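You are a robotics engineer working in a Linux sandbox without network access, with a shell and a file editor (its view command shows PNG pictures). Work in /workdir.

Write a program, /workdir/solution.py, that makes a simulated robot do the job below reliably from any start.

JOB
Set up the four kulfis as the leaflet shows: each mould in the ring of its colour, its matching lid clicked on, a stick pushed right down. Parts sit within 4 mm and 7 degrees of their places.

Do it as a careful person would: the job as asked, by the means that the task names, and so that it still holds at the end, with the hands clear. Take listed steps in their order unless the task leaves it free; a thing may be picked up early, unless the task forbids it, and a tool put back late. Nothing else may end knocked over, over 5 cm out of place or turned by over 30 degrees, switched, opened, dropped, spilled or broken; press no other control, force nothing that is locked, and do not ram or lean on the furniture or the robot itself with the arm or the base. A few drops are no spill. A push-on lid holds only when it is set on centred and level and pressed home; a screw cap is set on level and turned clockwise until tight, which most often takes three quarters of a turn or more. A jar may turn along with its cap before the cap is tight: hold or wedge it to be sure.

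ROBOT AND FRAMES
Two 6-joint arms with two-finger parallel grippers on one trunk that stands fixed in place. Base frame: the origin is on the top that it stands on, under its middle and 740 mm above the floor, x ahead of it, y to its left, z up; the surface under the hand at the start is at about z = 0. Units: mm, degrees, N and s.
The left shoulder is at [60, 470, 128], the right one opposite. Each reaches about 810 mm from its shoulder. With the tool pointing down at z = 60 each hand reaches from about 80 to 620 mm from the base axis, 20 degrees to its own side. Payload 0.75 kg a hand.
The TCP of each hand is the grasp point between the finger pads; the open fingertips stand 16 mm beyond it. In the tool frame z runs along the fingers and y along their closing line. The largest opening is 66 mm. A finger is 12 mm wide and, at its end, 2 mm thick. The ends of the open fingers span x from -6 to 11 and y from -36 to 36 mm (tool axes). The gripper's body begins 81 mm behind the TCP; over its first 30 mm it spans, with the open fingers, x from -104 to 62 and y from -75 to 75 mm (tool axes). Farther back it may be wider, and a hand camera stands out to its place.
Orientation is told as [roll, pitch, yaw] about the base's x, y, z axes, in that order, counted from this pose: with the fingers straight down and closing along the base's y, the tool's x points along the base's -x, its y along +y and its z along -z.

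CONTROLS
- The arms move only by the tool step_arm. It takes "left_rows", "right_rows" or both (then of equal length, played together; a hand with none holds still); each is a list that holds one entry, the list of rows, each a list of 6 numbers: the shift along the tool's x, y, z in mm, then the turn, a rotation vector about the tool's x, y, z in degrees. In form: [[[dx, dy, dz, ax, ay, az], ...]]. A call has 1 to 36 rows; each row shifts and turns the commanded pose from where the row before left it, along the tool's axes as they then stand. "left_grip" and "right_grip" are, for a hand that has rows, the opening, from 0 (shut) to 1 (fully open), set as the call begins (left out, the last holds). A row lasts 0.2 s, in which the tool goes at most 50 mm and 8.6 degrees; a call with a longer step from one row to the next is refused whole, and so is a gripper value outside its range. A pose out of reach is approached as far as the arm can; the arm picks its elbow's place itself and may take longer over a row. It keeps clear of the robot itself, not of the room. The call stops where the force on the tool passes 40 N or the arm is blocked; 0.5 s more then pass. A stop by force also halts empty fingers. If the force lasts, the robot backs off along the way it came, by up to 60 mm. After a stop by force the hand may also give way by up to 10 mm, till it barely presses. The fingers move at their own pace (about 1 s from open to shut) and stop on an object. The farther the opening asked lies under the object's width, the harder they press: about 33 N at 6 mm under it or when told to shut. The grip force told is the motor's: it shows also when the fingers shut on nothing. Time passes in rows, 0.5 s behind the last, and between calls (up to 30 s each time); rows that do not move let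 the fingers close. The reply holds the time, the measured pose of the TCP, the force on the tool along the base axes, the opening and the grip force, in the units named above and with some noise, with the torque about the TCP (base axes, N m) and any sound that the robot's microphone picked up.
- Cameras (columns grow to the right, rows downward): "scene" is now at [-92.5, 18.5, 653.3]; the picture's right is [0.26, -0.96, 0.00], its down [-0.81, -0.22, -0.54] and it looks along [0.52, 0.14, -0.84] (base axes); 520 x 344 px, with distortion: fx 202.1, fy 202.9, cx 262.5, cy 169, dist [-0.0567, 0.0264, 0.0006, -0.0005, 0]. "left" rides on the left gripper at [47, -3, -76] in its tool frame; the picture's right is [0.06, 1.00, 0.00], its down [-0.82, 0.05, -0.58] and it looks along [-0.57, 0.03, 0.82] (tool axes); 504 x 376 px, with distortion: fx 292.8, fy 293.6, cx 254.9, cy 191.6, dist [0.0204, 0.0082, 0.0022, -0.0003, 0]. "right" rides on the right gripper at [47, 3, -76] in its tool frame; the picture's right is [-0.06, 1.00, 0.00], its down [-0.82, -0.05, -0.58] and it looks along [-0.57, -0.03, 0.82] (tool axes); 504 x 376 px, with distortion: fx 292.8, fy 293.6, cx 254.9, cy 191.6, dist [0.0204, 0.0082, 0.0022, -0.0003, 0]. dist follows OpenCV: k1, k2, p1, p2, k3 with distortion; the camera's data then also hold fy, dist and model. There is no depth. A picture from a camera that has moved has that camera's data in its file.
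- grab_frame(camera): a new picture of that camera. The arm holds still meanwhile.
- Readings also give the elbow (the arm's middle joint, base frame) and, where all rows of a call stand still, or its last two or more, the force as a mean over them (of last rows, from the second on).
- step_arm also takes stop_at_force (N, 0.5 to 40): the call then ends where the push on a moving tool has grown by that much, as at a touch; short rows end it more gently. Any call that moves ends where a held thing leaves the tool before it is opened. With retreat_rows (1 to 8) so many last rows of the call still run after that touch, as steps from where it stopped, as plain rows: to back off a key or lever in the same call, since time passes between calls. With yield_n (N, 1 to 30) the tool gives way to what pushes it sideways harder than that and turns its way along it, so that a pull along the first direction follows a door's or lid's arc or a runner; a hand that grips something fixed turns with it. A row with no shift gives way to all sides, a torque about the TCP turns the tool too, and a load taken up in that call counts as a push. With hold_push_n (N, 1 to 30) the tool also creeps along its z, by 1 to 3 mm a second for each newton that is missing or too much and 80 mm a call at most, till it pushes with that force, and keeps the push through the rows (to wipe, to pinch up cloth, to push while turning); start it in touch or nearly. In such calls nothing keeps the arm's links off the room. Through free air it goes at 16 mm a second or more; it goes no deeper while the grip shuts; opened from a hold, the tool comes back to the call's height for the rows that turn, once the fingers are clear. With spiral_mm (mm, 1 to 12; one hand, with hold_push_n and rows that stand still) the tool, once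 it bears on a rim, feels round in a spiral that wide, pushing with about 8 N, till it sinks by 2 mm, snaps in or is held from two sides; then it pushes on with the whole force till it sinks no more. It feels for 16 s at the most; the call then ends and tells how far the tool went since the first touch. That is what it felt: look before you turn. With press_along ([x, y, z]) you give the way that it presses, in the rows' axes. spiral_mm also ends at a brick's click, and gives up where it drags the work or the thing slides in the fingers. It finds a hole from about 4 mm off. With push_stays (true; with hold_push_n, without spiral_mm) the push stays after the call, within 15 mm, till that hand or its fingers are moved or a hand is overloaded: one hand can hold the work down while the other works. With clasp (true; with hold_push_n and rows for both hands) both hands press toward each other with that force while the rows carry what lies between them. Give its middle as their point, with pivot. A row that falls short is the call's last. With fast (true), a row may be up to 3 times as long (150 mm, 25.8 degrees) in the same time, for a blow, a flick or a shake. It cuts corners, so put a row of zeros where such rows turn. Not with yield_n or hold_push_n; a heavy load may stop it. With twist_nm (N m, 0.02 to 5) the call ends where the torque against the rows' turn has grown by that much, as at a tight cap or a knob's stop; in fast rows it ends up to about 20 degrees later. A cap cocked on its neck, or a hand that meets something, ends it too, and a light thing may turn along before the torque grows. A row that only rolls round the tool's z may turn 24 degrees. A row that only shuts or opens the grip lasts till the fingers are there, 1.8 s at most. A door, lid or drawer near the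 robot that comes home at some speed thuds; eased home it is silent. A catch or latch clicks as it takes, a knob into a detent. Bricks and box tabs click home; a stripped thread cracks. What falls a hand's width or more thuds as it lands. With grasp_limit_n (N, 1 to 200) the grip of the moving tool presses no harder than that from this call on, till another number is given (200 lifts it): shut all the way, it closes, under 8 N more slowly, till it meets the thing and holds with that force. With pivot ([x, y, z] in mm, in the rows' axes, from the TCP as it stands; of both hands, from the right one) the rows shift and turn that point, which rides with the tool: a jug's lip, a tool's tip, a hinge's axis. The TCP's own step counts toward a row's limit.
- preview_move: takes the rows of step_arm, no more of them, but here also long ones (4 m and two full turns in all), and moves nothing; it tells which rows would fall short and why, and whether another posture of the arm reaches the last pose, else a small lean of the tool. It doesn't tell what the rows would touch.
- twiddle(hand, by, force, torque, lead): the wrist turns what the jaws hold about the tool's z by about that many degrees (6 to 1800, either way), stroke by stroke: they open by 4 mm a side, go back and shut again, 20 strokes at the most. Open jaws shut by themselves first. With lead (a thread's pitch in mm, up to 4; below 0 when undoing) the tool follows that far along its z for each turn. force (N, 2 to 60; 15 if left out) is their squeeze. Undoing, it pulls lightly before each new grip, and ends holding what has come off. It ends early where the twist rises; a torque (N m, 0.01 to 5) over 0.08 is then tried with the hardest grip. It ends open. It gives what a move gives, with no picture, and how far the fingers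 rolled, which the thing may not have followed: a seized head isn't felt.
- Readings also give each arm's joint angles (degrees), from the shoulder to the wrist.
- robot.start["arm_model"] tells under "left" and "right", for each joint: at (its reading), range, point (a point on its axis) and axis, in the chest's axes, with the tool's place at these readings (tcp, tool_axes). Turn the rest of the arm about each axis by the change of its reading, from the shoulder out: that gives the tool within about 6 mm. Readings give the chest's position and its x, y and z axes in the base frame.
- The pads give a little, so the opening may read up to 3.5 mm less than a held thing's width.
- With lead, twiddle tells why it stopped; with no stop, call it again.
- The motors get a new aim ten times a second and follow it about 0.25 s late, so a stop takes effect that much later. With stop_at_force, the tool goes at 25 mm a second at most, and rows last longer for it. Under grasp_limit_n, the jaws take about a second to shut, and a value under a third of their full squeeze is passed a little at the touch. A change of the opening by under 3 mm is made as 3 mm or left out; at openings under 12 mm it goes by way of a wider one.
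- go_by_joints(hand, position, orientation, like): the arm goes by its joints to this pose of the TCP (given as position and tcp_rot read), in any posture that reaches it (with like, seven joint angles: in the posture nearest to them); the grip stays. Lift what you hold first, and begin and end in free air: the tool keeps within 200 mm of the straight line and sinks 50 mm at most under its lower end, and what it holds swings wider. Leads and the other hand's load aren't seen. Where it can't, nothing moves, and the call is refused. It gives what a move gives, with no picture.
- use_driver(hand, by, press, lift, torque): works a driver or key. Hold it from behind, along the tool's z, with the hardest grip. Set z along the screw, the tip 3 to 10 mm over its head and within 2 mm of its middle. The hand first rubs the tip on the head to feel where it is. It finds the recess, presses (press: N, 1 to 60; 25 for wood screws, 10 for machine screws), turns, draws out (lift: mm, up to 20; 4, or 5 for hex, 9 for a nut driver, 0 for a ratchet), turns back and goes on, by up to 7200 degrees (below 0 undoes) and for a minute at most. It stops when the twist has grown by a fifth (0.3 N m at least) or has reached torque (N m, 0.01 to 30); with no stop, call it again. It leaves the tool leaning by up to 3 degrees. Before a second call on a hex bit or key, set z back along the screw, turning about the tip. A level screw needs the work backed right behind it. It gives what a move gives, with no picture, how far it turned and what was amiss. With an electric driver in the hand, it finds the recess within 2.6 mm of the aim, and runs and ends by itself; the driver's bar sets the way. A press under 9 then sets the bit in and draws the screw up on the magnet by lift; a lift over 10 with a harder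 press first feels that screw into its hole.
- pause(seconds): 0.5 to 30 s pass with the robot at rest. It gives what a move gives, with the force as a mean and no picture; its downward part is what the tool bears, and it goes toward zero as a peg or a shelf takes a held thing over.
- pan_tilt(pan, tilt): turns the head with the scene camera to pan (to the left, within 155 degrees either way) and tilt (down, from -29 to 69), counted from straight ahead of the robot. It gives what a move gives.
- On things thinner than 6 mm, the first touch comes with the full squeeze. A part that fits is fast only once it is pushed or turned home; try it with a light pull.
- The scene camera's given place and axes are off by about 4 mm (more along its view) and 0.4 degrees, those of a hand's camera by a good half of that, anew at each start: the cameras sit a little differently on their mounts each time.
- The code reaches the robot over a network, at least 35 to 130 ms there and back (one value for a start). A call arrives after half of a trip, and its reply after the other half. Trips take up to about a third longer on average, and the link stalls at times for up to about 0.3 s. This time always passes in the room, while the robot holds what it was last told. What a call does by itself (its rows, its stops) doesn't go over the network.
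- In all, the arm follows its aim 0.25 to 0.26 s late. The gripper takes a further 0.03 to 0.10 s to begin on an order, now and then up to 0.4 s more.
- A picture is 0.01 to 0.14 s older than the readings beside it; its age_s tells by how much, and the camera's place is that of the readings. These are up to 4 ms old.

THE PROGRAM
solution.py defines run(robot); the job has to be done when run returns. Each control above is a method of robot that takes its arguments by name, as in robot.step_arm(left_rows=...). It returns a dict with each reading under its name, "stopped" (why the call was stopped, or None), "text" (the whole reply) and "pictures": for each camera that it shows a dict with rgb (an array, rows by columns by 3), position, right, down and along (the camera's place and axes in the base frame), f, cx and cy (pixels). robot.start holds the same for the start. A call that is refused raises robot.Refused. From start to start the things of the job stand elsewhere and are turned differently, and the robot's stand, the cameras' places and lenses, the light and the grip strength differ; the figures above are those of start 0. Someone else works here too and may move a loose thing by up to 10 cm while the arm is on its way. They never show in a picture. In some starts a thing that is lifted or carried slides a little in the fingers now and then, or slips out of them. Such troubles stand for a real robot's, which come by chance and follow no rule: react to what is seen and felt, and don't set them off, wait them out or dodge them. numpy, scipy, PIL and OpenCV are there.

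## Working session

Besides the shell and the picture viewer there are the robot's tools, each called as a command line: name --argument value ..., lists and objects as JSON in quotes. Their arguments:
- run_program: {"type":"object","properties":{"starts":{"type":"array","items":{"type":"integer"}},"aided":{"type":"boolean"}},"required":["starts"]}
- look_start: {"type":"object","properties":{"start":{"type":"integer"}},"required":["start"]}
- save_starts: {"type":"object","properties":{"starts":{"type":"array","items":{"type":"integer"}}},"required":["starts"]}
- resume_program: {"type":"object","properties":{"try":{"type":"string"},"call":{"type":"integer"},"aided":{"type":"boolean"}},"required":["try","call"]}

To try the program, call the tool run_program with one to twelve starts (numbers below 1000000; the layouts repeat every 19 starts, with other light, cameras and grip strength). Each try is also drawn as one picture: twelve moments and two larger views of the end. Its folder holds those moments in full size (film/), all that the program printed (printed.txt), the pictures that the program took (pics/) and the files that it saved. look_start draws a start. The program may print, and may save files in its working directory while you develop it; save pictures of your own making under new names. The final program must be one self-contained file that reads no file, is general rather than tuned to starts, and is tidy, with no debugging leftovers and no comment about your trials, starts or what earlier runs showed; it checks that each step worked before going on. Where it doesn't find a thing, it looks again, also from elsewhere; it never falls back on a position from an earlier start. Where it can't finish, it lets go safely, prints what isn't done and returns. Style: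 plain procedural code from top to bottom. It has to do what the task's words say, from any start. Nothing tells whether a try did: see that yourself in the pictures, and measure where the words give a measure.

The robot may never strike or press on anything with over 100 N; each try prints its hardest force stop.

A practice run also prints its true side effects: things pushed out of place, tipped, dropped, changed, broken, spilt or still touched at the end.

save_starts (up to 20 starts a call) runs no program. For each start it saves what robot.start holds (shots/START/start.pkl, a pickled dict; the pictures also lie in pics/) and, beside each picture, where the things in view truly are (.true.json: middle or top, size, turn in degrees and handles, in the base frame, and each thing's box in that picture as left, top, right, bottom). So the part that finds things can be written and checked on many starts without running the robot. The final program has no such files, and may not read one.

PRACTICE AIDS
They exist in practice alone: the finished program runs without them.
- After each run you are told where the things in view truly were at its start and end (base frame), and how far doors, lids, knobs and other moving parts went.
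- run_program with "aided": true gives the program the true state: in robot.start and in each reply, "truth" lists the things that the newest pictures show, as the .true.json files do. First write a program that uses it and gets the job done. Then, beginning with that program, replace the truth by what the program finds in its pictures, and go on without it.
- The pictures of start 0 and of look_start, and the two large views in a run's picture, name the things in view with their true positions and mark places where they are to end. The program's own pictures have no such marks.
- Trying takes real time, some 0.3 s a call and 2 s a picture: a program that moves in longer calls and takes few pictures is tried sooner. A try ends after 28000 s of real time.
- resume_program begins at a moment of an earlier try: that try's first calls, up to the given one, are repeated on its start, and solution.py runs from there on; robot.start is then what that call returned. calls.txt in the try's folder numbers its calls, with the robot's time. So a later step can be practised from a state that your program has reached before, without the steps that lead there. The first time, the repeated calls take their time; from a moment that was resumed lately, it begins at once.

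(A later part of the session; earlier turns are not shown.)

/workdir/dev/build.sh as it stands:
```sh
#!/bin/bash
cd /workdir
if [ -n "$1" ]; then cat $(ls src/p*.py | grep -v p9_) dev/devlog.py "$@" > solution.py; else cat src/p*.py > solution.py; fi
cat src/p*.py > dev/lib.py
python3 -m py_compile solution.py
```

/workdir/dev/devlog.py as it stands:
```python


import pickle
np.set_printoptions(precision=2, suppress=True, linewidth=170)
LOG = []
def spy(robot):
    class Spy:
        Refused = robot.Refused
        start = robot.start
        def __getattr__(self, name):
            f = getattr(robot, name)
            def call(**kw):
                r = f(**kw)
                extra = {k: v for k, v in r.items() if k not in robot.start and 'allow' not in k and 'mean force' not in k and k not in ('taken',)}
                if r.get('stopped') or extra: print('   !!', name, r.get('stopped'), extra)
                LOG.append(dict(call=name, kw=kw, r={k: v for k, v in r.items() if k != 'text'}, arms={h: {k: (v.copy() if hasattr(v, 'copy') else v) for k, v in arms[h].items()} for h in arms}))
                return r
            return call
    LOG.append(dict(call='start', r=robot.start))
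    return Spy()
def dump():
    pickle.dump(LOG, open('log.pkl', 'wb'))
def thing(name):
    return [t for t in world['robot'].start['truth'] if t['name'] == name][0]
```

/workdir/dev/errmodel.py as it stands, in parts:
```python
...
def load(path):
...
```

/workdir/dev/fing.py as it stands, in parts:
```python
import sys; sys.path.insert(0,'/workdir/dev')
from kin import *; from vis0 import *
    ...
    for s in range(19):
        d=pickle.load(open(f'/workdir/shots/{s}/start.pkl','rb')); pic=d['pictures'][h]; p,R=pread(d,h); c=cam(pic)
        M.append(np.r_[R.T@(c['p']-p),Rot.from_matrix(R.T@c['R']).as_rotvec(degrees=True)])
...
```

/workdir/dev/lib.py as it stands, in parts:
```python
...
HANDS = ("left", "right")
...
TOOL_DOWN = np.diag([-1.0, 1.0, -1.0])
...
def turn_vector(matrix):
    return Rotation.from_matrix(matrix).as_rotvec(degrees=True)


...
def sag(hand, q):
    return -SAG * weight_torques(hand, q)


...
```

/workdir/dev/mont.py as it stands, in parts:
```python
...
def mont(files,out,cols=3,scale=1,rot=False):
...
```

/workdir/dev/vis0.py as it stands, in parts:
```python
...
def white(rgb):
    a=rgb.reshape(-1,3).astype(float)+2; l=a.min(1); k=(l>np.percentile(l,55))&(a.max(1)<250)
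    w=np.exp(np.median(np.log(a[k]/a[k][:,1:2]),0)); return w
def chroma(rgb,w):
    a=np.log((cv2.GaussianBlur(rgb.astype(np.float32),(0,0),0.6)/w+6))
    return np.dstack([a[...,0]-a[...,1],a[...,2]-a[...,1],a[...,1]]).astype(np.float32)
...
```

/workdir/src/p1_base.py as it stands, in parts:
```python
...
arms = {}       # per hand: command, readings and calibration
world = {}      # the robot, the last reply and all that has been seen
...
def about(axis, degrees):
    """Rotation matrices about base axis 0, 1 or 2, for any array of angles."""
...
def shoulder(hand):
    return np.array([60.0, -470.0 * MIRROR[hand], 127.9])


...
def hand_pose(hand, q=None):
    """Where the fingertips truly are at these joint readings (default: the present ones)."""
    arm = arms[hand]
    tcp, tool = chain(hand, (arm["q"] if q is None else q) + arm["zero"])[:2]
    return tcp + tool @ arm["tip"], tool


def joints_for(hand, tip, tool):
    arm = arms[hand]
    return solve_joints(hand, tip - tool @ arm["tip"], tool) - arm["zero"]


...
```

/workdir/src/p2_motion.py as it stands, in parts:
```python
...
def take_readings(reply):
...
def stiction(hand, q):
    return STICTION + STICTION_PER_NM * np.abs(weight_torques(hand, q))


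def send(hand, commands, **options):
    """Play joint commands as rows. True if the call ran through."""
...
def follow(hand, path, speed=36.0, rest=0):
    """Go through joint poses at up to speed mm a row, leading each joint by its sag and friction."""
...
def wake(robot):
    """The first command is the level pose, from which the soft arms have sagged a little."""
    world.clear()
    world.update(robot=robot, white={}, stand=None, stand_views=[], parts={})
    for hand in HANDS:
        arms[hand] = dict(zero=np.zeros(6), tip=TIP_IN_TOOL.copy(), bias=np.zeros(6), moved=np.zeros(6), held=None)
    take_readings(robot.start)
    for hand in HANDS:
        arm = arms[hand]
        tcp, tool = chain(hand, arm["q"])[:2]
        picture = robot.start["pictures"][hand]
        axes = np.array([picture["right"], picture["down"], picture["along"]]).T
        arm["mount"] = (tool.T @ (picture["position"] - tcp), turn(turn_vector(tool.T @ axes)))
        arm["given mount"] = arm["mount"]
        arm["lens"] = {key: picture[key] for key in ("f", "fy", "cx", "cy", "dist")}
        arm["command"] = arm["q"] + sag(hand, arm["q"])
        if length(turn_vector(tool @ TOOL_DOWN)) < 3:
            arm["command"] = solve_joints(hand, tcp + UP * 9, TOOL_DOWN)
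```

View /workdir/v/a.png

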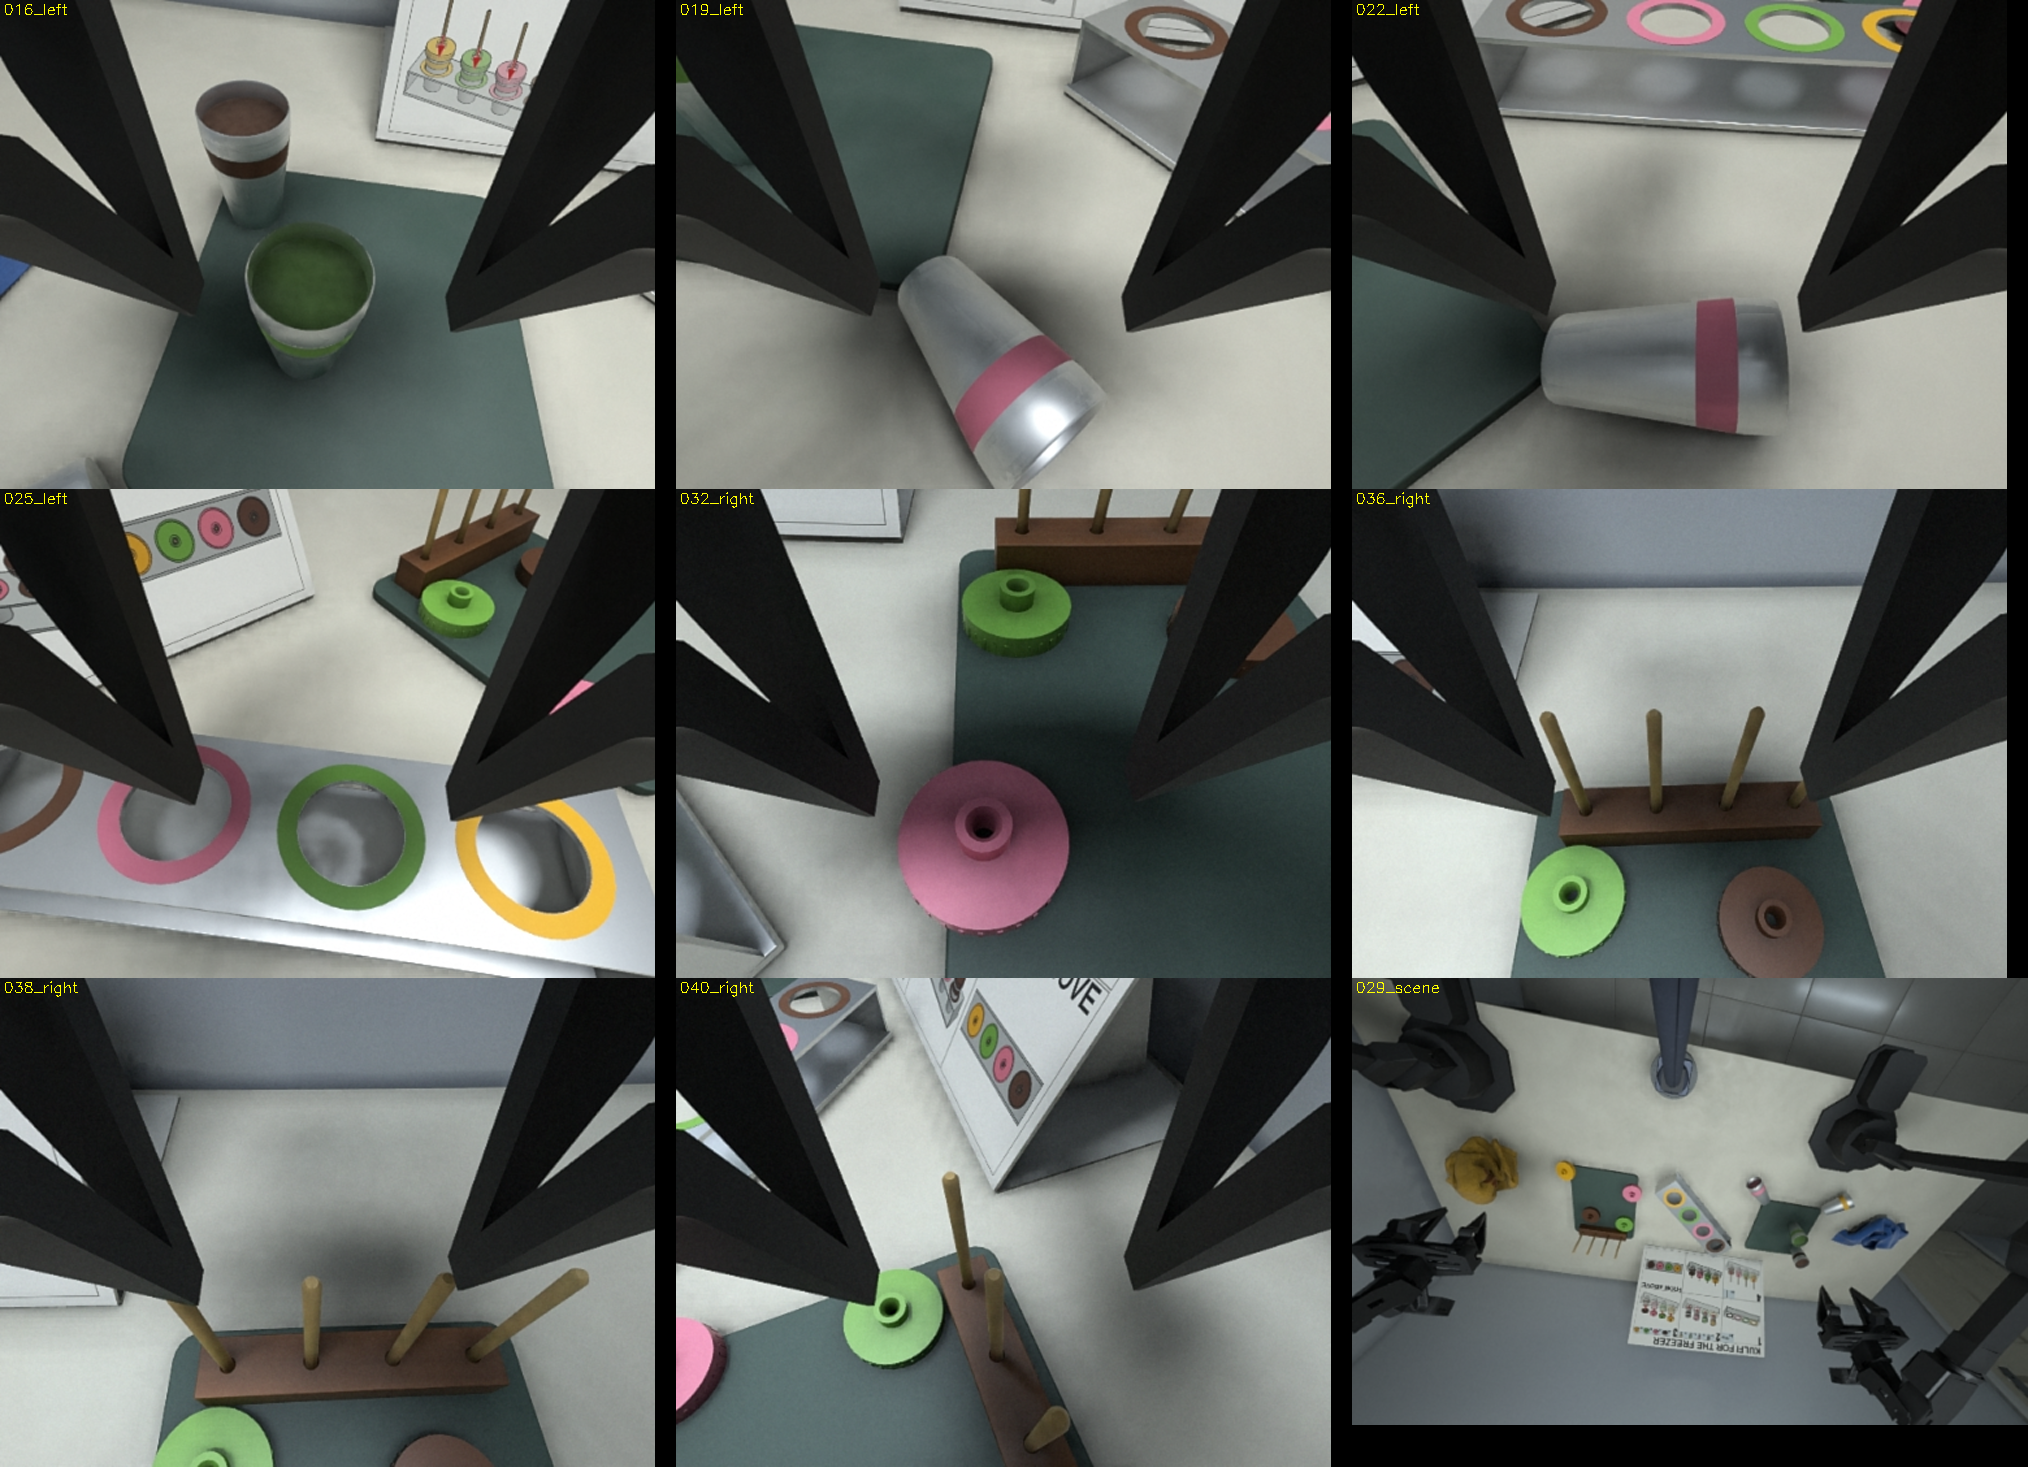

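View /workdir/v/b.png

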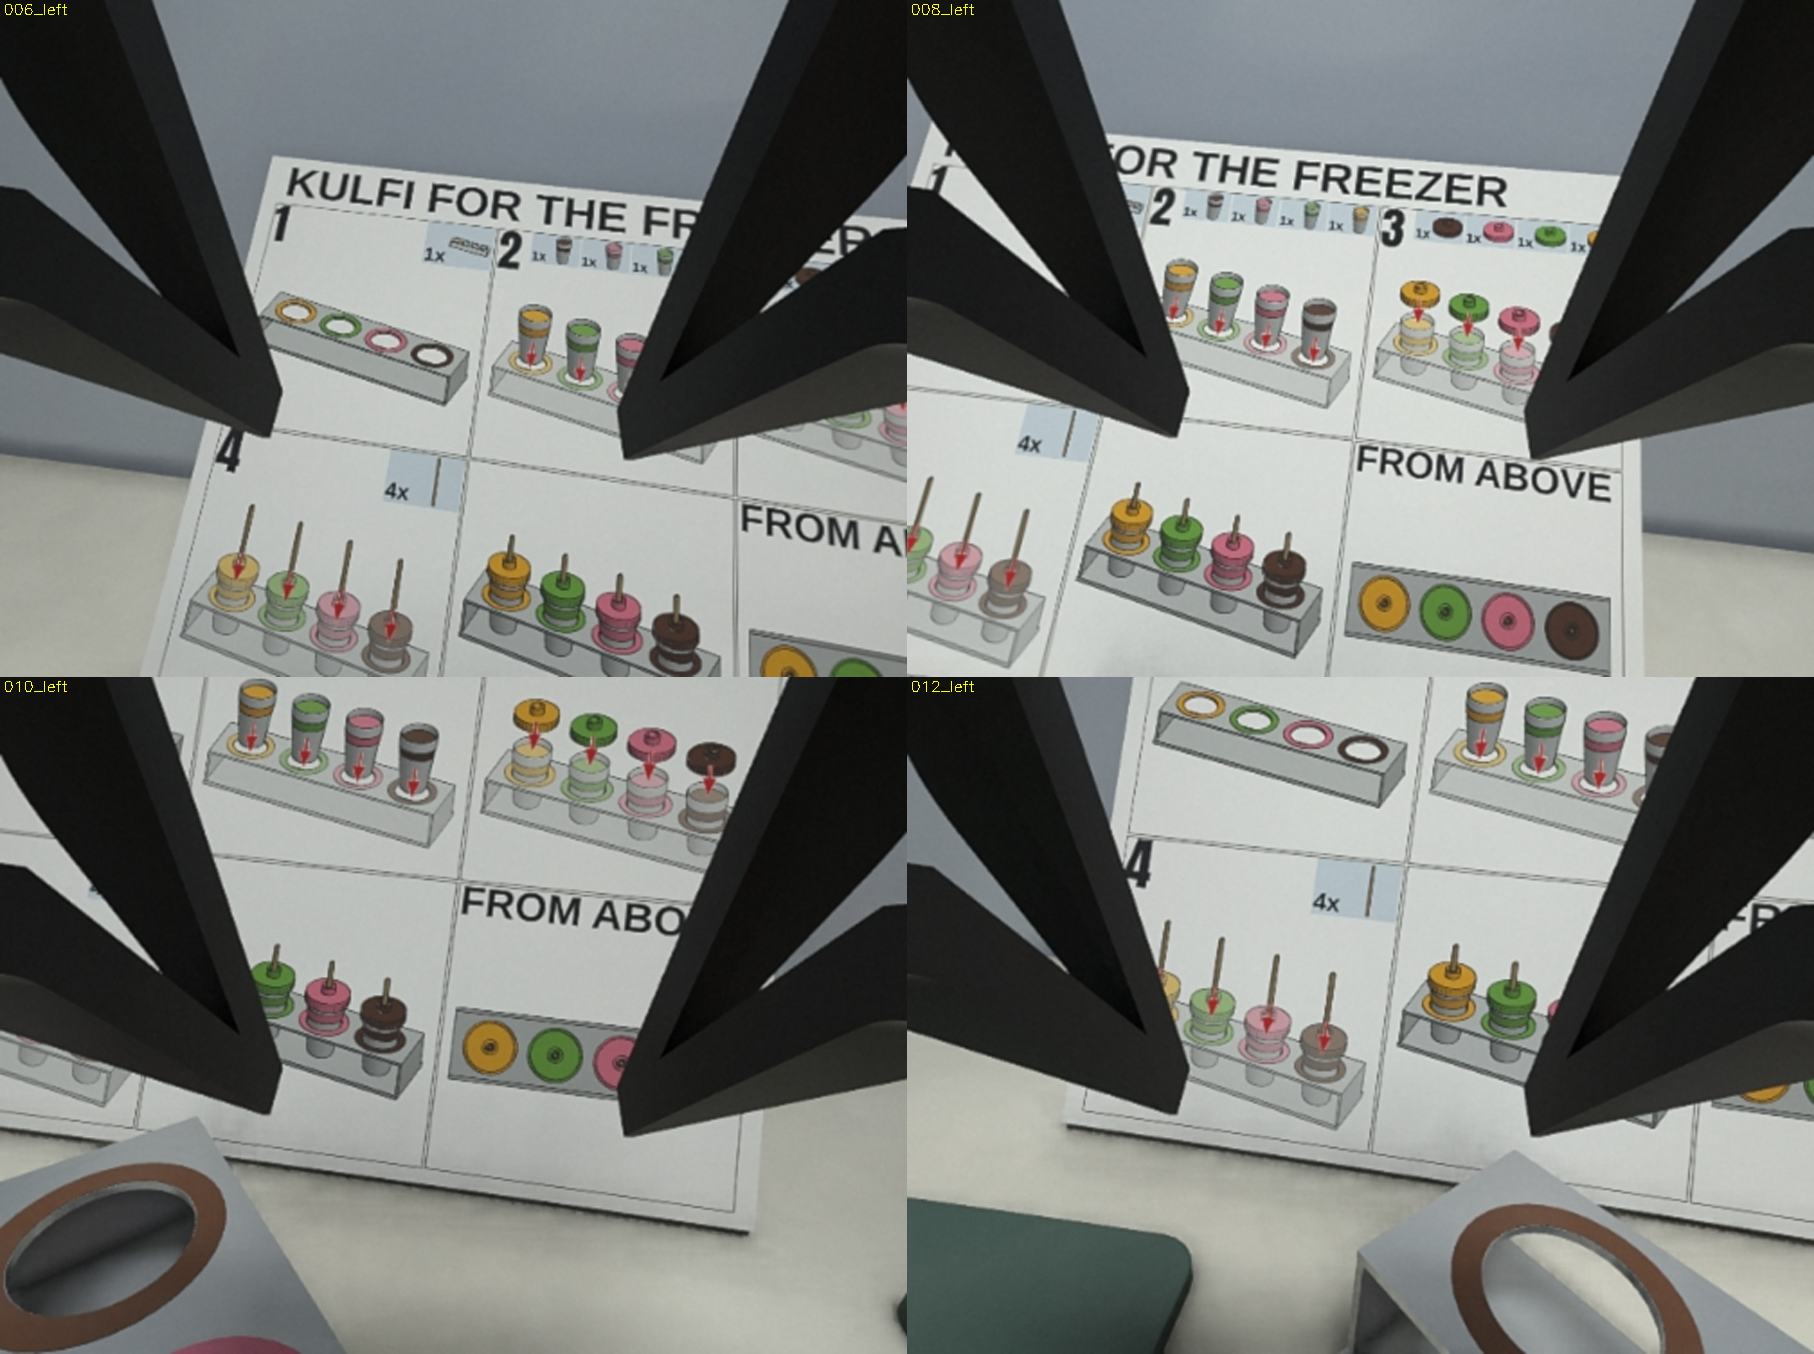

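```bash
cd /workdir && cat > /tmp/col.py <<'E'
import sys; sys.path.insert(0,'/workdir/dev')
from vis0 import *; from mont import mont
import pickle
ims=[]
d=pickle.load(open('shots/3/start.pkl','rb')); print({k:v for k,v in d['pictures']['left'].items() if k!='rgb'}); print({k:v for k,v in d.items() if k not in('pictures','text','arm_model','truth')})
for s in range(19):
    d=pickle.load(open(f'shots/{s}/start.pkl','rb'))
    row=[]
    for c in ('scene','left','right'):
        rgb=d['pictures'][c]['rgb']; w=white(rgb); ch=chroma(rgb,w)
        im=np.full((200,200,3),255,np.uint8)
        g=cv2.morphologyEx(ch,cv2.MORPH_GRADIENT,np.ones((3,3))).max(2)
        k=(rgb.max(2)>45)&(g<(0.5 if c=='scene' else 0.15))
        x=np.clip(100+ch[...,0][k]*70,0,199).astype(int); y=np.clip(50-ch[...,1][k]*70,0,199).astype(int)
        im[50,:]=200; im[:,100]=200
        im[y,x]=np.clip(rgb[k]/w,0,255)[:,::-1]
        cv2.putText(im,f'{s}{c[0]} {w[0]:.2f} {w[2]:.2f}',(2,195),0,0.4,(0,0,0),1)
        ims.append(im)
mont(ims[:54],'v/a.png',9,1)
E
python3 /tmp/col.py
```

```text
{'position': array([232.5,  68.8, 348. ]), 'right': array([-0.0534,  0.9984,  0.0188]), 'down': array([0.8237, 0.0333, 0.566 ]), 'along': array([ 0.5645,  0.0458, -0.8242]), 'f': 292.8, 'cx': 254.9, 'cy': 191.6, 'fy': 293.6, 'dist': array([ 0.0204,  0.0082,  0.0022, -0.0003,  0.    ]), 'model': 'radial', 'age_s': 0.042}
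{'stopped': None, 'time': 0.0, 'left_position': [279.5, 73.0, 271.6], 'left_tcp_rot': [1.1, 0.6, -0.3], 'left_force': [0.0, 0.2, -0.4], 'left_wrist_torque': [0.03, 0.0, 0.03], 'left_finger_gap': 65.9, 'left_finger_force': 0.0, 'left_joint angles': [61.1, 23.0, 0.0, 49.5, 0.1, 108.8, 60.7], 'left_elbow': [143.0, 319.0, 381.0], 'right_position': [318.1, -152.0, 221.7], 'right_tcp_rot': [-0.9, 0.8, 0.4], 'right_force': [0.3, -0.2, 0.1], 'right_wrist_torque': [0.01, 0.0, 0.0], 'right_finger_gap': 65.9, 'right_finger_force': 0.0, 'right_joint angles': [50.9, 10.7, 0.0, 77.5, 0.1, 93.1, 50.5], 'right_elbow': [132.0, -380.8, 412.0], 'chest position': [-0.1, -0.0, 128.0], 'chest axes': [[1.0, 0.0004, 0.0], [-0.0004, 1.0, 0.0], [0.0, 0.0, 1.0]], 'head pan, tilt': [9.5, 52.8]}
```

View /workdir/v/a.png

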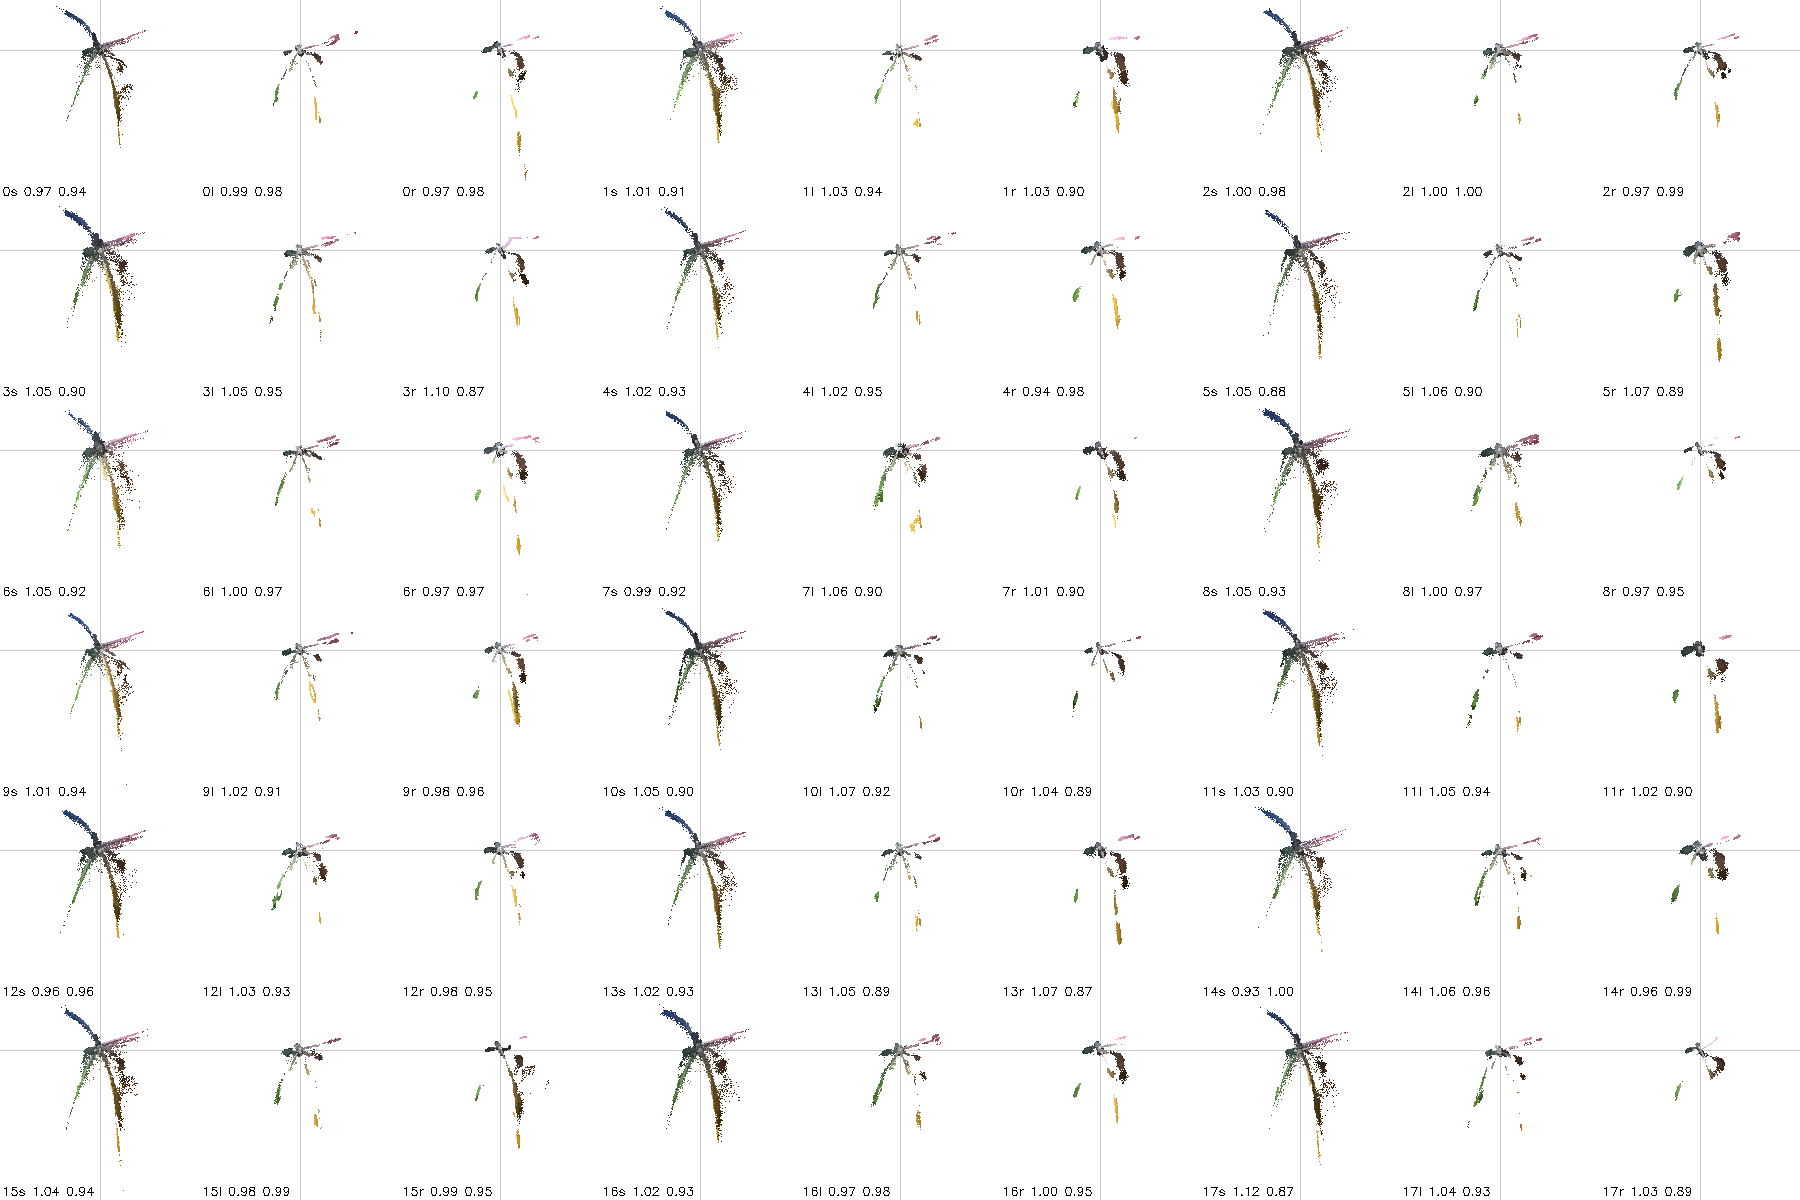

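```bash
cd /workdir && cat > /tmp/m.py <<'E'
import sys; sys.path.insert(0,'/workdir/dev')
from lib import *
import pickle
np.set_printoptions(precision=2,suppress=True,linewidth=170)
for s in (13,2):
    L=pickle.load(open(f'/workdir/runs/004_start{s}/log.pkl','rb'))
    def mount(r,h,pic):
        tool = Rotation.from_euler("xyz", r[h + "_tcp_rot"], degrees=True).as_matrix() @ TOOL_DOWN
        A=np.array([pic["right"], pic["down"], pic["along"]]).T
        return np.r_[tool.T@(pic['position']-np.array(r[h+'_position'])),turn_vector(tool.T@A)]
    for h in HANDS:
        print(s,h,'start',mount(L[0]['r'],h,L[0]['r']['pictures'][h]))
        M=np.array([mount(e['r'],h,e['pic']) for e in L if e['kind']=='snap' and e['cam']==h])
        print('   ',M.mean(0),M.std(0),len(M))
L=pickle.load(open('/workdir/runs/006_start13/log.pkl','rb'))
h='left'
prev=None
for i,e in enumerate(L[1:45]):
    nxt=L[i+2]['arms'][h]
    cmd=nxt['command']; q=nxt['q']
    if prev is not None: print(i,len(e['kw'].get('left_rows',[[]])[0]),'dcmd',cmd-prev[0],'dq',q-prev[1],'lead',cmd-q-sag(h,q))
    prev=cmd,q
E
python3 /tmp/m.py
```

```text
13 left start [ 47.85  -3.27 -75.9  -28.2  -26.43  83.52]
    [ 47.24  -3.43 -75.84 -28.12 -26.43  83.57] [0.48 0.22 0.24 0.04 0.05 0.03] 29
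13 right start [ 46.71   3.18 -74.21 -26.84 -28.55  90.17]
    [ 46.79   2.81 -74.47 -26.9  -28.52  90.13] [0.27 0.35 0.14 0.04 0.03 0.03] 26
2 left start [ 47.74  -3.18 -76.12 -28.01 -26.37  83.69]
    [ 46.82  -3.36 -75.92 -28.01 -26.47  83.63] [0.46 0.25 0.21 0.04 0.07 0.04] 29
2 right start [ 46.82   3.02 -74.62 -26.82 -28.44  90.29]
    [ 46.63   2.75 -74.5  -26.8  -28.5   90.26] [0.25 0.27 0.34 0.12 0.05 0.04] 26
1 0 dcmd [0. 0. 0. 0. 0. 0.] dq [-0.11 -0.02 -0.03  0.03  0.14 -0.09] lead [-0.33 -0.41 -0.02  0.01  0.35 -0.04]
2 6 dcmd [ 16.68   8.03  22.94   0.18 -29.76 -16.04] dq [ 16.16   7.02  23.03   0.17 -29.84 -15.61] lead [ 0.19  0.78 -0.04  0.02  0.43 -0.46]
3 1 dcmd [-0.54  0.17 -1.12 -0.3   0.65 -0.16] dq [-0.04  0.5  -0.46 -0.    0.66 -0.74] lead [-0.31  0.46 -0.7  -0.28  0.41  0.12]
4 1 dcmd [ 0.14 -1.12  0.41 -0.06 -0.35  0.69] dq [ 0.06 -0.02 -0.02 -0.2  -0.26  0.17] lead [-0.23 -0.64 -0.28 -0.14  0.32  0.64]
5 1 dcmd [-0.16 -0.11  0.09  0.3   0.41  0.19] dq [-0.02 -0.22 -0.05 -0.    0.07  0.38] lead [-0.38 -0.53 -0.14  0.16  0.66  0.44]
6 1 dcmd [-0.01  0.72  0.24  0.06  0.06 -0.42] dq [-0.07  0.01 -0.01  0.2   0.3   0.01] lead [-0.32  0.18  0.1   0.02  0.42  0.01]
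7 1 dcmd [ 0.24 -0.04  0.04 -0.3  -0.42 -0.06] dq [ 0.06 -0.03  0.02 -0.4  -0.18  0.09] lead [-0.14  0.17  0.13  0.12  0.19 -0.14]
8 1 dcmd [-0.2   0.2  -0.09  0.42  0.12 -0.1 ] dq [-0.06  0.01  0.03  0.5  -0.04 -0.09] lead [-0.28  0.36  0.02  0.04  0.35 -0.15]
9 1 dcmd [-0.18  0.85 -1.36 -0.36 -0.09 -0.16] dq [ 0.02  0.91 -0.86 -0.4   0.14 -0.16] lead [-0.47  0.32 -0.49  0.08  0.11 -0.15]
10 1 dcmd [-0.07 -1.08  0.97  0.36 -0.32  0.1 ] dq [-0.01  0.11 -0.06  0.   -0.45  0.09] lead [-0.54 -0.88  0.54  0.44  0.24 -0.14]
11 1 dcmd [-0.07 -0.15  0.17  0.12  0.47 -0.12] dq [-0.32 -0.39  0.26  0.5   0.44 -0.45] lead [-0.29 -0.64  0.45  0.06  0.27  0.19]
12 1 dcmd [ 0.64  1.08 -0.31 -0.42 -0.4   0.59] dq [ 0.08  0.03  0.09 -0.3  -0.41  0.29] lead [ 0.27  0.42  0.06 -0.06  0.29  0.49]
13 1 dcmd [ 0.08  0.07 -0.46  0.12  0.45 -0.11] dq [-0.03  0.14 -0.02 -0.    0.18  0.07] lead [ 0.37  0.35 -0.38  0.06  0.56  0.3 ]
14 1 dcmd [ 0.09 -0.67  0.11  0.    0.03 -0.19] dq [ 0.13 -0.03 -0.    0.    0.43  0.13] lead [ 0.34 -0.29 -0.26  0.06  0.15 -0.01]
15 1 dcmd [-0.28 -0.58  0.45 -0.   -0.34 -0.4 ] dq [-0.02 -0.06 -0.03 -0.   -0.21 -0.32] lead [ 0.07 -0.81  0.22  0.06  0.02 -0.1 ]
16 1 dcmd [ 0.07 -0.1   0.16  0.    0.19  0.47] dq [-0.02 -0.29 -0.03  0.    0.02 -0.12] lead [ 0.16 -0.62  0.41  0.06  0.19  0.49]
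17 1 dcmd [ 0.06  1.07  0.12 -0.   -0.04  0.14] dq [ 0.04 -0.12  0.38  0.1  -0.26  0.13] lead [ 0.18  0.56  0.15 -0.04  0.42  0.51]
18 1 dcmd [-0.12  0.14 -1.02 -0.12  0.4   0.06] dq [ 0.01  0.35 -0.36 -0.    0.51  0.11] lead [ 0.05  0.35 -0.5  -0.16  0.3   0.46]
19 1 dcmd [-0.02 -1.07  0.83 -0.06 -0.45 -0.2 ] dq [-0.06 -0.23  0.14 -0.1  -0.61 -0.05] lead [ 0.08 -0.49  0.19 -0.12  0.46  0.31]
20 1 dcmd [ 0.18  1.06 -0.79  0.12  0.51  0.13] dq [ 0.06  0.16  0.01 -0.1   0.22  0.17] lead [ 0.2   0.42 -0.61  0.1   0.74  0.27]
21 1 dcmd [-0.21 -0.58  1.3   0.12 -0.79 -0.44] dq [ 0.01 -0.04  0.37 -0.   -0.33  0.01] lead [-0.02 -0.13  0.33  0.22  0.28 -0.19]
22 1 dcmd [-0.04  0.52  0.59  0.06 -0.64 -0.08] dq [-0.03 -0.01  0.61  0.2  -0.49 -0.15] lead [-0.03  0.4   0.3   0.08  0.13 -0.12]
23 1 dcmd [ 0.11  0.15  0.54 -0.3  -0.69  0.24] dq [-0.02  0.09  0.61  0.   -0.9  -0.02] lead [ 0.09  0.46  0.23 -0.22  0.35  0.14]
24 1 dcmd [ 0.05  0.06  0.48 -0.06 -0.49  0.04] dq [-0.02  0.17  0.33 -0.3  -0.3   0.11] lead [0.16 0.36 0.38 0.02 0.17 0.07]
25 1 dcmd [ 0.07 -0.72  0.59  0.36 -0.65 -0.27] dq [-0.01  0.    0.59  0.1  -0.59 -0.12] lead [ 0.24 -0.37  0.37  0.28  0.11 -0.08]
26 1 dcmd [ 0.03  0.42  0.54  0.06 -0.63  0.29] dq [ 0.07  0.    0.59  0.   -0.9   0.07] lead [0.2  0.05 0.32 0.34 0.38 0.15]
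27 1 dcmd [-0.22  0.43  0.48  0.06 -0.44 -0.17] dq [ 0.01  0.22  0.32  0.2  -0.44 -0.01] lead [-0.03  0.27  0.48  0.2   0.37 -0.01]
28 1 dcmd [-0.04 -0.87  0.59 -0.3  -0.52  0.03] dq [ 0.02 -0.07  0.62 -0.1  -0.35  0.03] lead [-0.08 -0.54  0.44 -0.    0.2  -0.  ]
29 8 dcmd [ 26.18  25.93 -35.4    0.12  -5.9    0.37] dq [ 26.25  24.8  -34.14  -0.02  -5.66   0.16] lead [-0.16  1.01 -0.79  0.13  0.03  0.21]
30 1 dcmd [-0.81  0.3  -0.23  0.02 -0.14 -0.39] dq [-0.22  0.62 -0.62 -0.12 -0.    0.11] lead [-0.75  0.7  -0.4   0.28 -0.1  -0.28]
31 1 dcmd [-0.16 -1.45  0.98  0.27 -0.13 -0.12] dq [-0.5   0.02 -0.04  0.41  0.01 -0.09] lead [-0.41 -0.78  0.62  0.14 -0.25 -0.31]
32 1 dcmd [ 0.66 -0.08  0.16 -0.4  -0.14 -0.04] dq [-0.02 -0.43  0.71 -0.28 -0.67 -0.05] lead [ 0.26 -0.44  0.08  0.01  0.28 -0.3 ]
33 1 dcmd [ 0.15  1.56 -1.1   0.14  0.56  0.11] dq [ 0.03  0.4  -0.59  0.25  0.7  -0.22] lead [ 0.38  0.73 -0.43 -0.1   0.15  0.03]
34 1 dcmd [ 0.13 -1.45  0.94 -0.34 -0.45  0.46] dq [ 0.29  0.01  0.14 -0.57 -0.46  0.32] lead [ 0.22 -0.73  0.36  0.12  0.16  0.17]
35 1 dcmd [-0.57 -0.07 -0.33  0.43  0.42 -0.48] dq [ 0.03 -0.04  0.1   0.3   0.45 -0.04] lead [-0.38 -0.76 -0.06  0.26  0.13 -0.26]
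36 1 dcmd [-0.08 -0.63  1.54 -0.07 -1.06 -0.06] dq [-0.03 -0.42  0.72  0.11 -0.7  -0.05] lead [-0.43 -0.97  0.76  0.08 -0.22 -0.27]
37 1 dcmd [-0.06 -0.15  0.24 -0.16 -0.09  0.06] dq [-0.11 -0.15  0.26  0.06 -0.21 -0.22] lead [-0.37 -0.97  0.74 -0.13 -0.1   0.  ]
38 1 dcmd [ 0.32 -0.06  0.08 -0.09  0.3   0.47] dq [-0.06 -0.33  0.71  0.02 -0.28 -0.06] lead [ 0.   -0.71  0.11 -0.23  0.48  0.53]
39 1 dcmd [ 0.19  1.51 -1.18 -0.09  0.4   0.14] dq [ 0.07  0.08 -0.26 -0.46  0.18  0.66] lead [ 0.12  0.73 -0.81  0.13  0.7   0.01]
40 1 dcmd [-0.22  0.09 -0.19  0.42  0.1  -0.66] dq [-0.04  0.21 -0.45  0.32  0.24 -0.12] lead [-0.06  0.61 -0.55  0.24  0.57 -0.53]
41 1 dcmd [ 0.13 -1.28  0.92 -0.15 -0.33 -0.19] dq [ 0.   -0.   -0.01  0.06  0.02 -0.59] lead [ 0.07 -0.67  0.38  0.03  0.22 -0.13]
42 1 dcmd [ 0.35  2.33 -2.57 -0.16  0.96  0.82] dq [ 0.27  0.9  -1.36 -0.2   0.76  0.4 ] lead [ 0.15  0.77 -0.83  0.07  0.42  0.29]
43 1 dcmd [-0.18  0.08 -0.19  0.25 -0.38  0.08] dq [ 0.01  0.35 -0.71  0.28  0.06  0.04] lead [-0.04  0.51 -0.3   0.04 -0.02  0.32]
```

```bash
cd /workdir && sed -i "s/k not in ('taken',)/k not in ('taken','stops so far')/" dev/devlog.py && cat > dev/t_creep.py <<'E'
import time
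def run(robot):
    wake(spy(robot)); robot = world['robot']
    h = 'left'
    follow('right', [joints_for('right', np.array([300, -400., 350]), TOOL_DOWN)])
    p = np.array([330, 40, 200.]); az = np.degrees(np.arctan2(*(p - shoulder(h))[1::-1]))
    R = about(2, az) @ about(1, -30) @ TOOL_DOWN
    def show(tag):
        a = arms[h]
        print(tag, world['reply']['time'], 'lead', a['command'] - a['q'] - sag(h, a['q']), 'tip', hand_pose(h)[0] - p, 'F', a['force'], round(time.time() % 1000, 1))
    for dp in ([0, 0, 0], [0, 0, -5], [4, 3, -5]):
        q = joints_for(h, p + dp, R)
        if not any(dp): follow(h, [q])
        send(h, [q + sag(h, q)]); show('move')
        for t in (0.5, 0.5, 0.5, 0.5, 1, 1, 2, 4, 8, 16):
            take_readings(robot.pause(seconds=t)); show(t)
    # dither with dying amplitude
    rng = np.random.default_rng(0)
    for k in range(8):
        dp = rng.uniform(-4, 4, 3); q = joints_for(h, p + dp, R); c = q + sag(h, q)
        rows = [c + stiction(h, q) * a for a in (1.8, 1.8, -1.5, -1.5, 1.2, 1.2, -0.9, -0.9, 0.6, 0.6, 0, 0)]
        send(h, rows); print(dp); show('dither')
    dump()
E
dev/build.sh dev/t_creep.py
```

```text
(no output)
```

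run_program --starts '[13]'

```text
start 13: the program ran to its end; ended at 150 s after 43 calls; force stops 0; side effects: none; picture: runs/007_start13/film.png
truly, at the start (base frame, mm): kulfi stand middle [417.0, 128.0, 25.0], turned -80.0 degrees; mango mould middle [314.0, 548.0, 19.0], turned -179.0 degrees; bamboo stick middle [492.0, -129.0, 67.0], turned -90.0 degrees; pistachio mould middle [457.0, 348.0, 49.0], turned 43.0 degrees; bamboo stick middle [492.0, -169.0, 67.0], turned -90.0 degrees; rose mould middle [371.0, 408.0, 49.0], turned -25.0 degrees; bamboo stick middle [491.0, -209.0, 67.0], turned -90.0 degrees; chocolate mould middle [450.0, 430.0, 49.0], turned 45.0 degrees; bamboo stick middle [491.0, -249.0, 67.0], turned -90.0 degrees; yellow mould lid middle [316.0, -259.0, 20.0], turned -135.0 degrees; green mould lid middle [406.0, -142.0, 20.0], turned -90.0 degrees; pink mould lid middle [325.0, -106.0, 20.0], turned -176.0 degrees; brown mould lid middle [424.0, -243.0, 20.0], turned 100.0 degrees; stick board middle [396.0, -189.0, 17.0], turned -90.0 degrees; kulfi leaflet middle [618.0, 149.0, 133.0], turned -90.0 degrees; mould board middle [377.0, 414.0, 5.0], turned -89.0 degrees
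truly, at the end (base frame, mm): kulfi stand middle [417.0, 128.0, 25.0], turned -80.0 degrees; mango mould middle [314.0, 548.0, 19.0], turned -179.0 degrees; bamboo stick middle [492.0, -129.0, 67.0], turned -90.0 degrees; pistachio mould middle [457.0, 348.0, 49.0], turned 43.0 degrees; bamboo stick middle [492.0, -169.0, 67.0], turned -90.0 degrees; rose mould middle [371.0, 408.0, 49.0], turned -25.0 degrees; bamboo stick middle [491.0, -209.0, 67.0], turned -90.0 degrees; chocolate mould middle [450.0, 430.0, 49.0], turned 45.0 degrees; bamboo stick middle [491.0, -249.0, 67.0], turned -90.0 degrees; yellow mould lid middle [316.0, -259.0, 20.0], turned -135.0 degrees; green mould lid middle [406.0, -142.0, 20.0], turned -90.0 degrees; pink mould lid middle [325.0, -106.0, 20.0], turned -176.0 degrees; brown mould lid middle [424.0, -243.0, 20.0], turned 100.0 degrees; stick board middle [396.0, -189.0, 17.0], turned -90.0 degrees; kulfi leaflet middle [618.0, 149.0, 133.0], turned -90.0 degrees; yellow t-shirt middle [333.0, -491.0, 32.0], its own corners (two of the hem, then the upper outer ends) [[254.0, -495.0, 1.0], [326.0, -487.0, 1.0], [382.0, -589.0, 1.0], [278.0, -414.0, 1.0]], the middle of its top edge [417.0, -514.0, 5.0], 21% lying open
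 0.25 0.03 0.04 0.45] tip [ 0.73 -0.68 -2.17] F [ 0.23 -0.36  0.74] 439.4
4 60.5 lead [0.01 0.12 0.14 0.04 0.14 0.44] tip [ 0.63 -0.58 -2.67] F [ 0.22 -0.42  0.7 ] 442.2
8 69.1 lead [-0.05  0.07  0.17  0.08  0.07  0.36] tip [ 0.22 -0.76 -3.08] F [ 0.16 -0.13  0.34] 447.4
16 85.7 lead [-0.05  0.07  0.03  0.07  0.2   0.37] tip [ 0.22 -0.66 -3.78] F [0.07 0.03 0.24] 457.4
move 86.4 lead [-0.4   0.02  0.11  0.11  0.18  0.13] tip [ 1.79  0.42 -3.78] F [ 1.6 -1.1  0.9] 458.1
0.5 87.5 lead [-0.41  0.02  0.08  0.17  0.2  -0.  ] tip [ 1.89  0.53 -3.88] F [-0.06 -1.01  0.37] 458.8
0.5 88.5 lead [-0.4   0.04  0.06  0.17  0.21  0.01] tip [ 1.89  0.63 -3.88] F [ 0.03 -0.93  0.42] 459.6
0.5 89.6 lead [-0.39 -0.03  0.17  0.16  0.07  0.02] tip [ 1.98  0.65 -3.99] F [-0.14 -0.97  0.25] 460.3
0.5 90.7 lead [-0.37 -0.02  0.16  0.15  0.07  0.04] tip [ 2.08  0.75 -3.99] F [-0.02 -0.49  0.49] 461.0
1 92.2 lead [-0.36 -0.01  0.12  0.14  0.09  0.05] tip [ 2.08  0.85 -4.09] F [ 0.04 -0.43  0.19] 462.0
1 93.8 lead [-0.34 -0.01  0.1   0.13  0.12  0.08] tip [ 2.18  0.95 -4.19] F [-0.06 -0.68  0.54] 463.2
2 96.3 lead [-0.29 -0.03  0.18  0.1   0.05  0.15] tip [ 2.58  1.05 -3.89] F [ 0.06 -0.5   0.31] 464.7
4 100.9 lead [-0.27 -0.02  0.13  0.15  0.09  0.04] tip [ 2.79  1.26 -4.09] F [-0.07 -0.44  0.13] 467.4
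8 109.4 lead [-0.22 -0.    0.09  0.11  0.12  0.11] tip [ 3.09  1.56 -4.19] F [-0.21 -0.23  0.08] 472.7
16 126.0 lead [-0.11 -0.01  0.04  0.05  0.17  0.24] tip [ 3.69  1.96 -4.49] F [-0.12 -0.22  0.07] 482.8
[ 1.1  -1.84 -3.67]
dither 129.0 lead [ 0.08 -0.05 -0.08 -0.37  0.03  0.57] tip [ 0.68 -1.91 -4.62] F [-0.2  0.7 -0.7] 485.0
[-3.87  2.51  3.3 ]
dither 131.9 lead [ 0.08  0.2  -0.03 -0.25  0.22  0.32] tip [-3.73  2.18  5.33] F [ 0.1  0.1 -0.5] 487.0
[0.85 1.84 0.35]
dither 134.9 lead [-0.18  0.05 -0.41 -0.09  0.26  0.18] tip [-1.1   1.5  -1.62] F [ 0.1 -0.9  0.7] 489.1
[ 3.48  2.53 -3.98]
dither 137.9 lead [ 0.09 -0.17  0.   -0.26  0.17  0.51] tip [ 3.92  1.88 -5.21] F [0.9 0.1 0.4] 491.5
[ 2.86 -3.73  1.84]
dither 140.8 lead [ 0.02 -0.12 -0.06  0.22  0.08  0.26] tip [ 3.69 -3.45  0.49] F [ 1.  -0.6 -0.3] 493.5
[-2.59  2.91  0.33]
dither 143.8 lead [-0.11 -0.38  0.28 -0.13  0.11  0.26] tip [-2.78  0.58 -0.91] F [ 0.4 -1.9  0.4] 495.4
[-1.6  -0.62 -3.77]
dither 146.8 lead [ 0.01 -0.07 -0.08  0.04  0.25  0.09] tip [-1.13 -1.02 -4.5 ] F [ 0.4 -1.2  0.2] 497.6
[-3.01  1.36  1.18]
dither 149.8 lead [-0.17  0.08 -0.24  0.03  0.37  0.11] tip [-4.13  0.45  0.81] F [ 1.  -1.8  0.3] 499.5
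```

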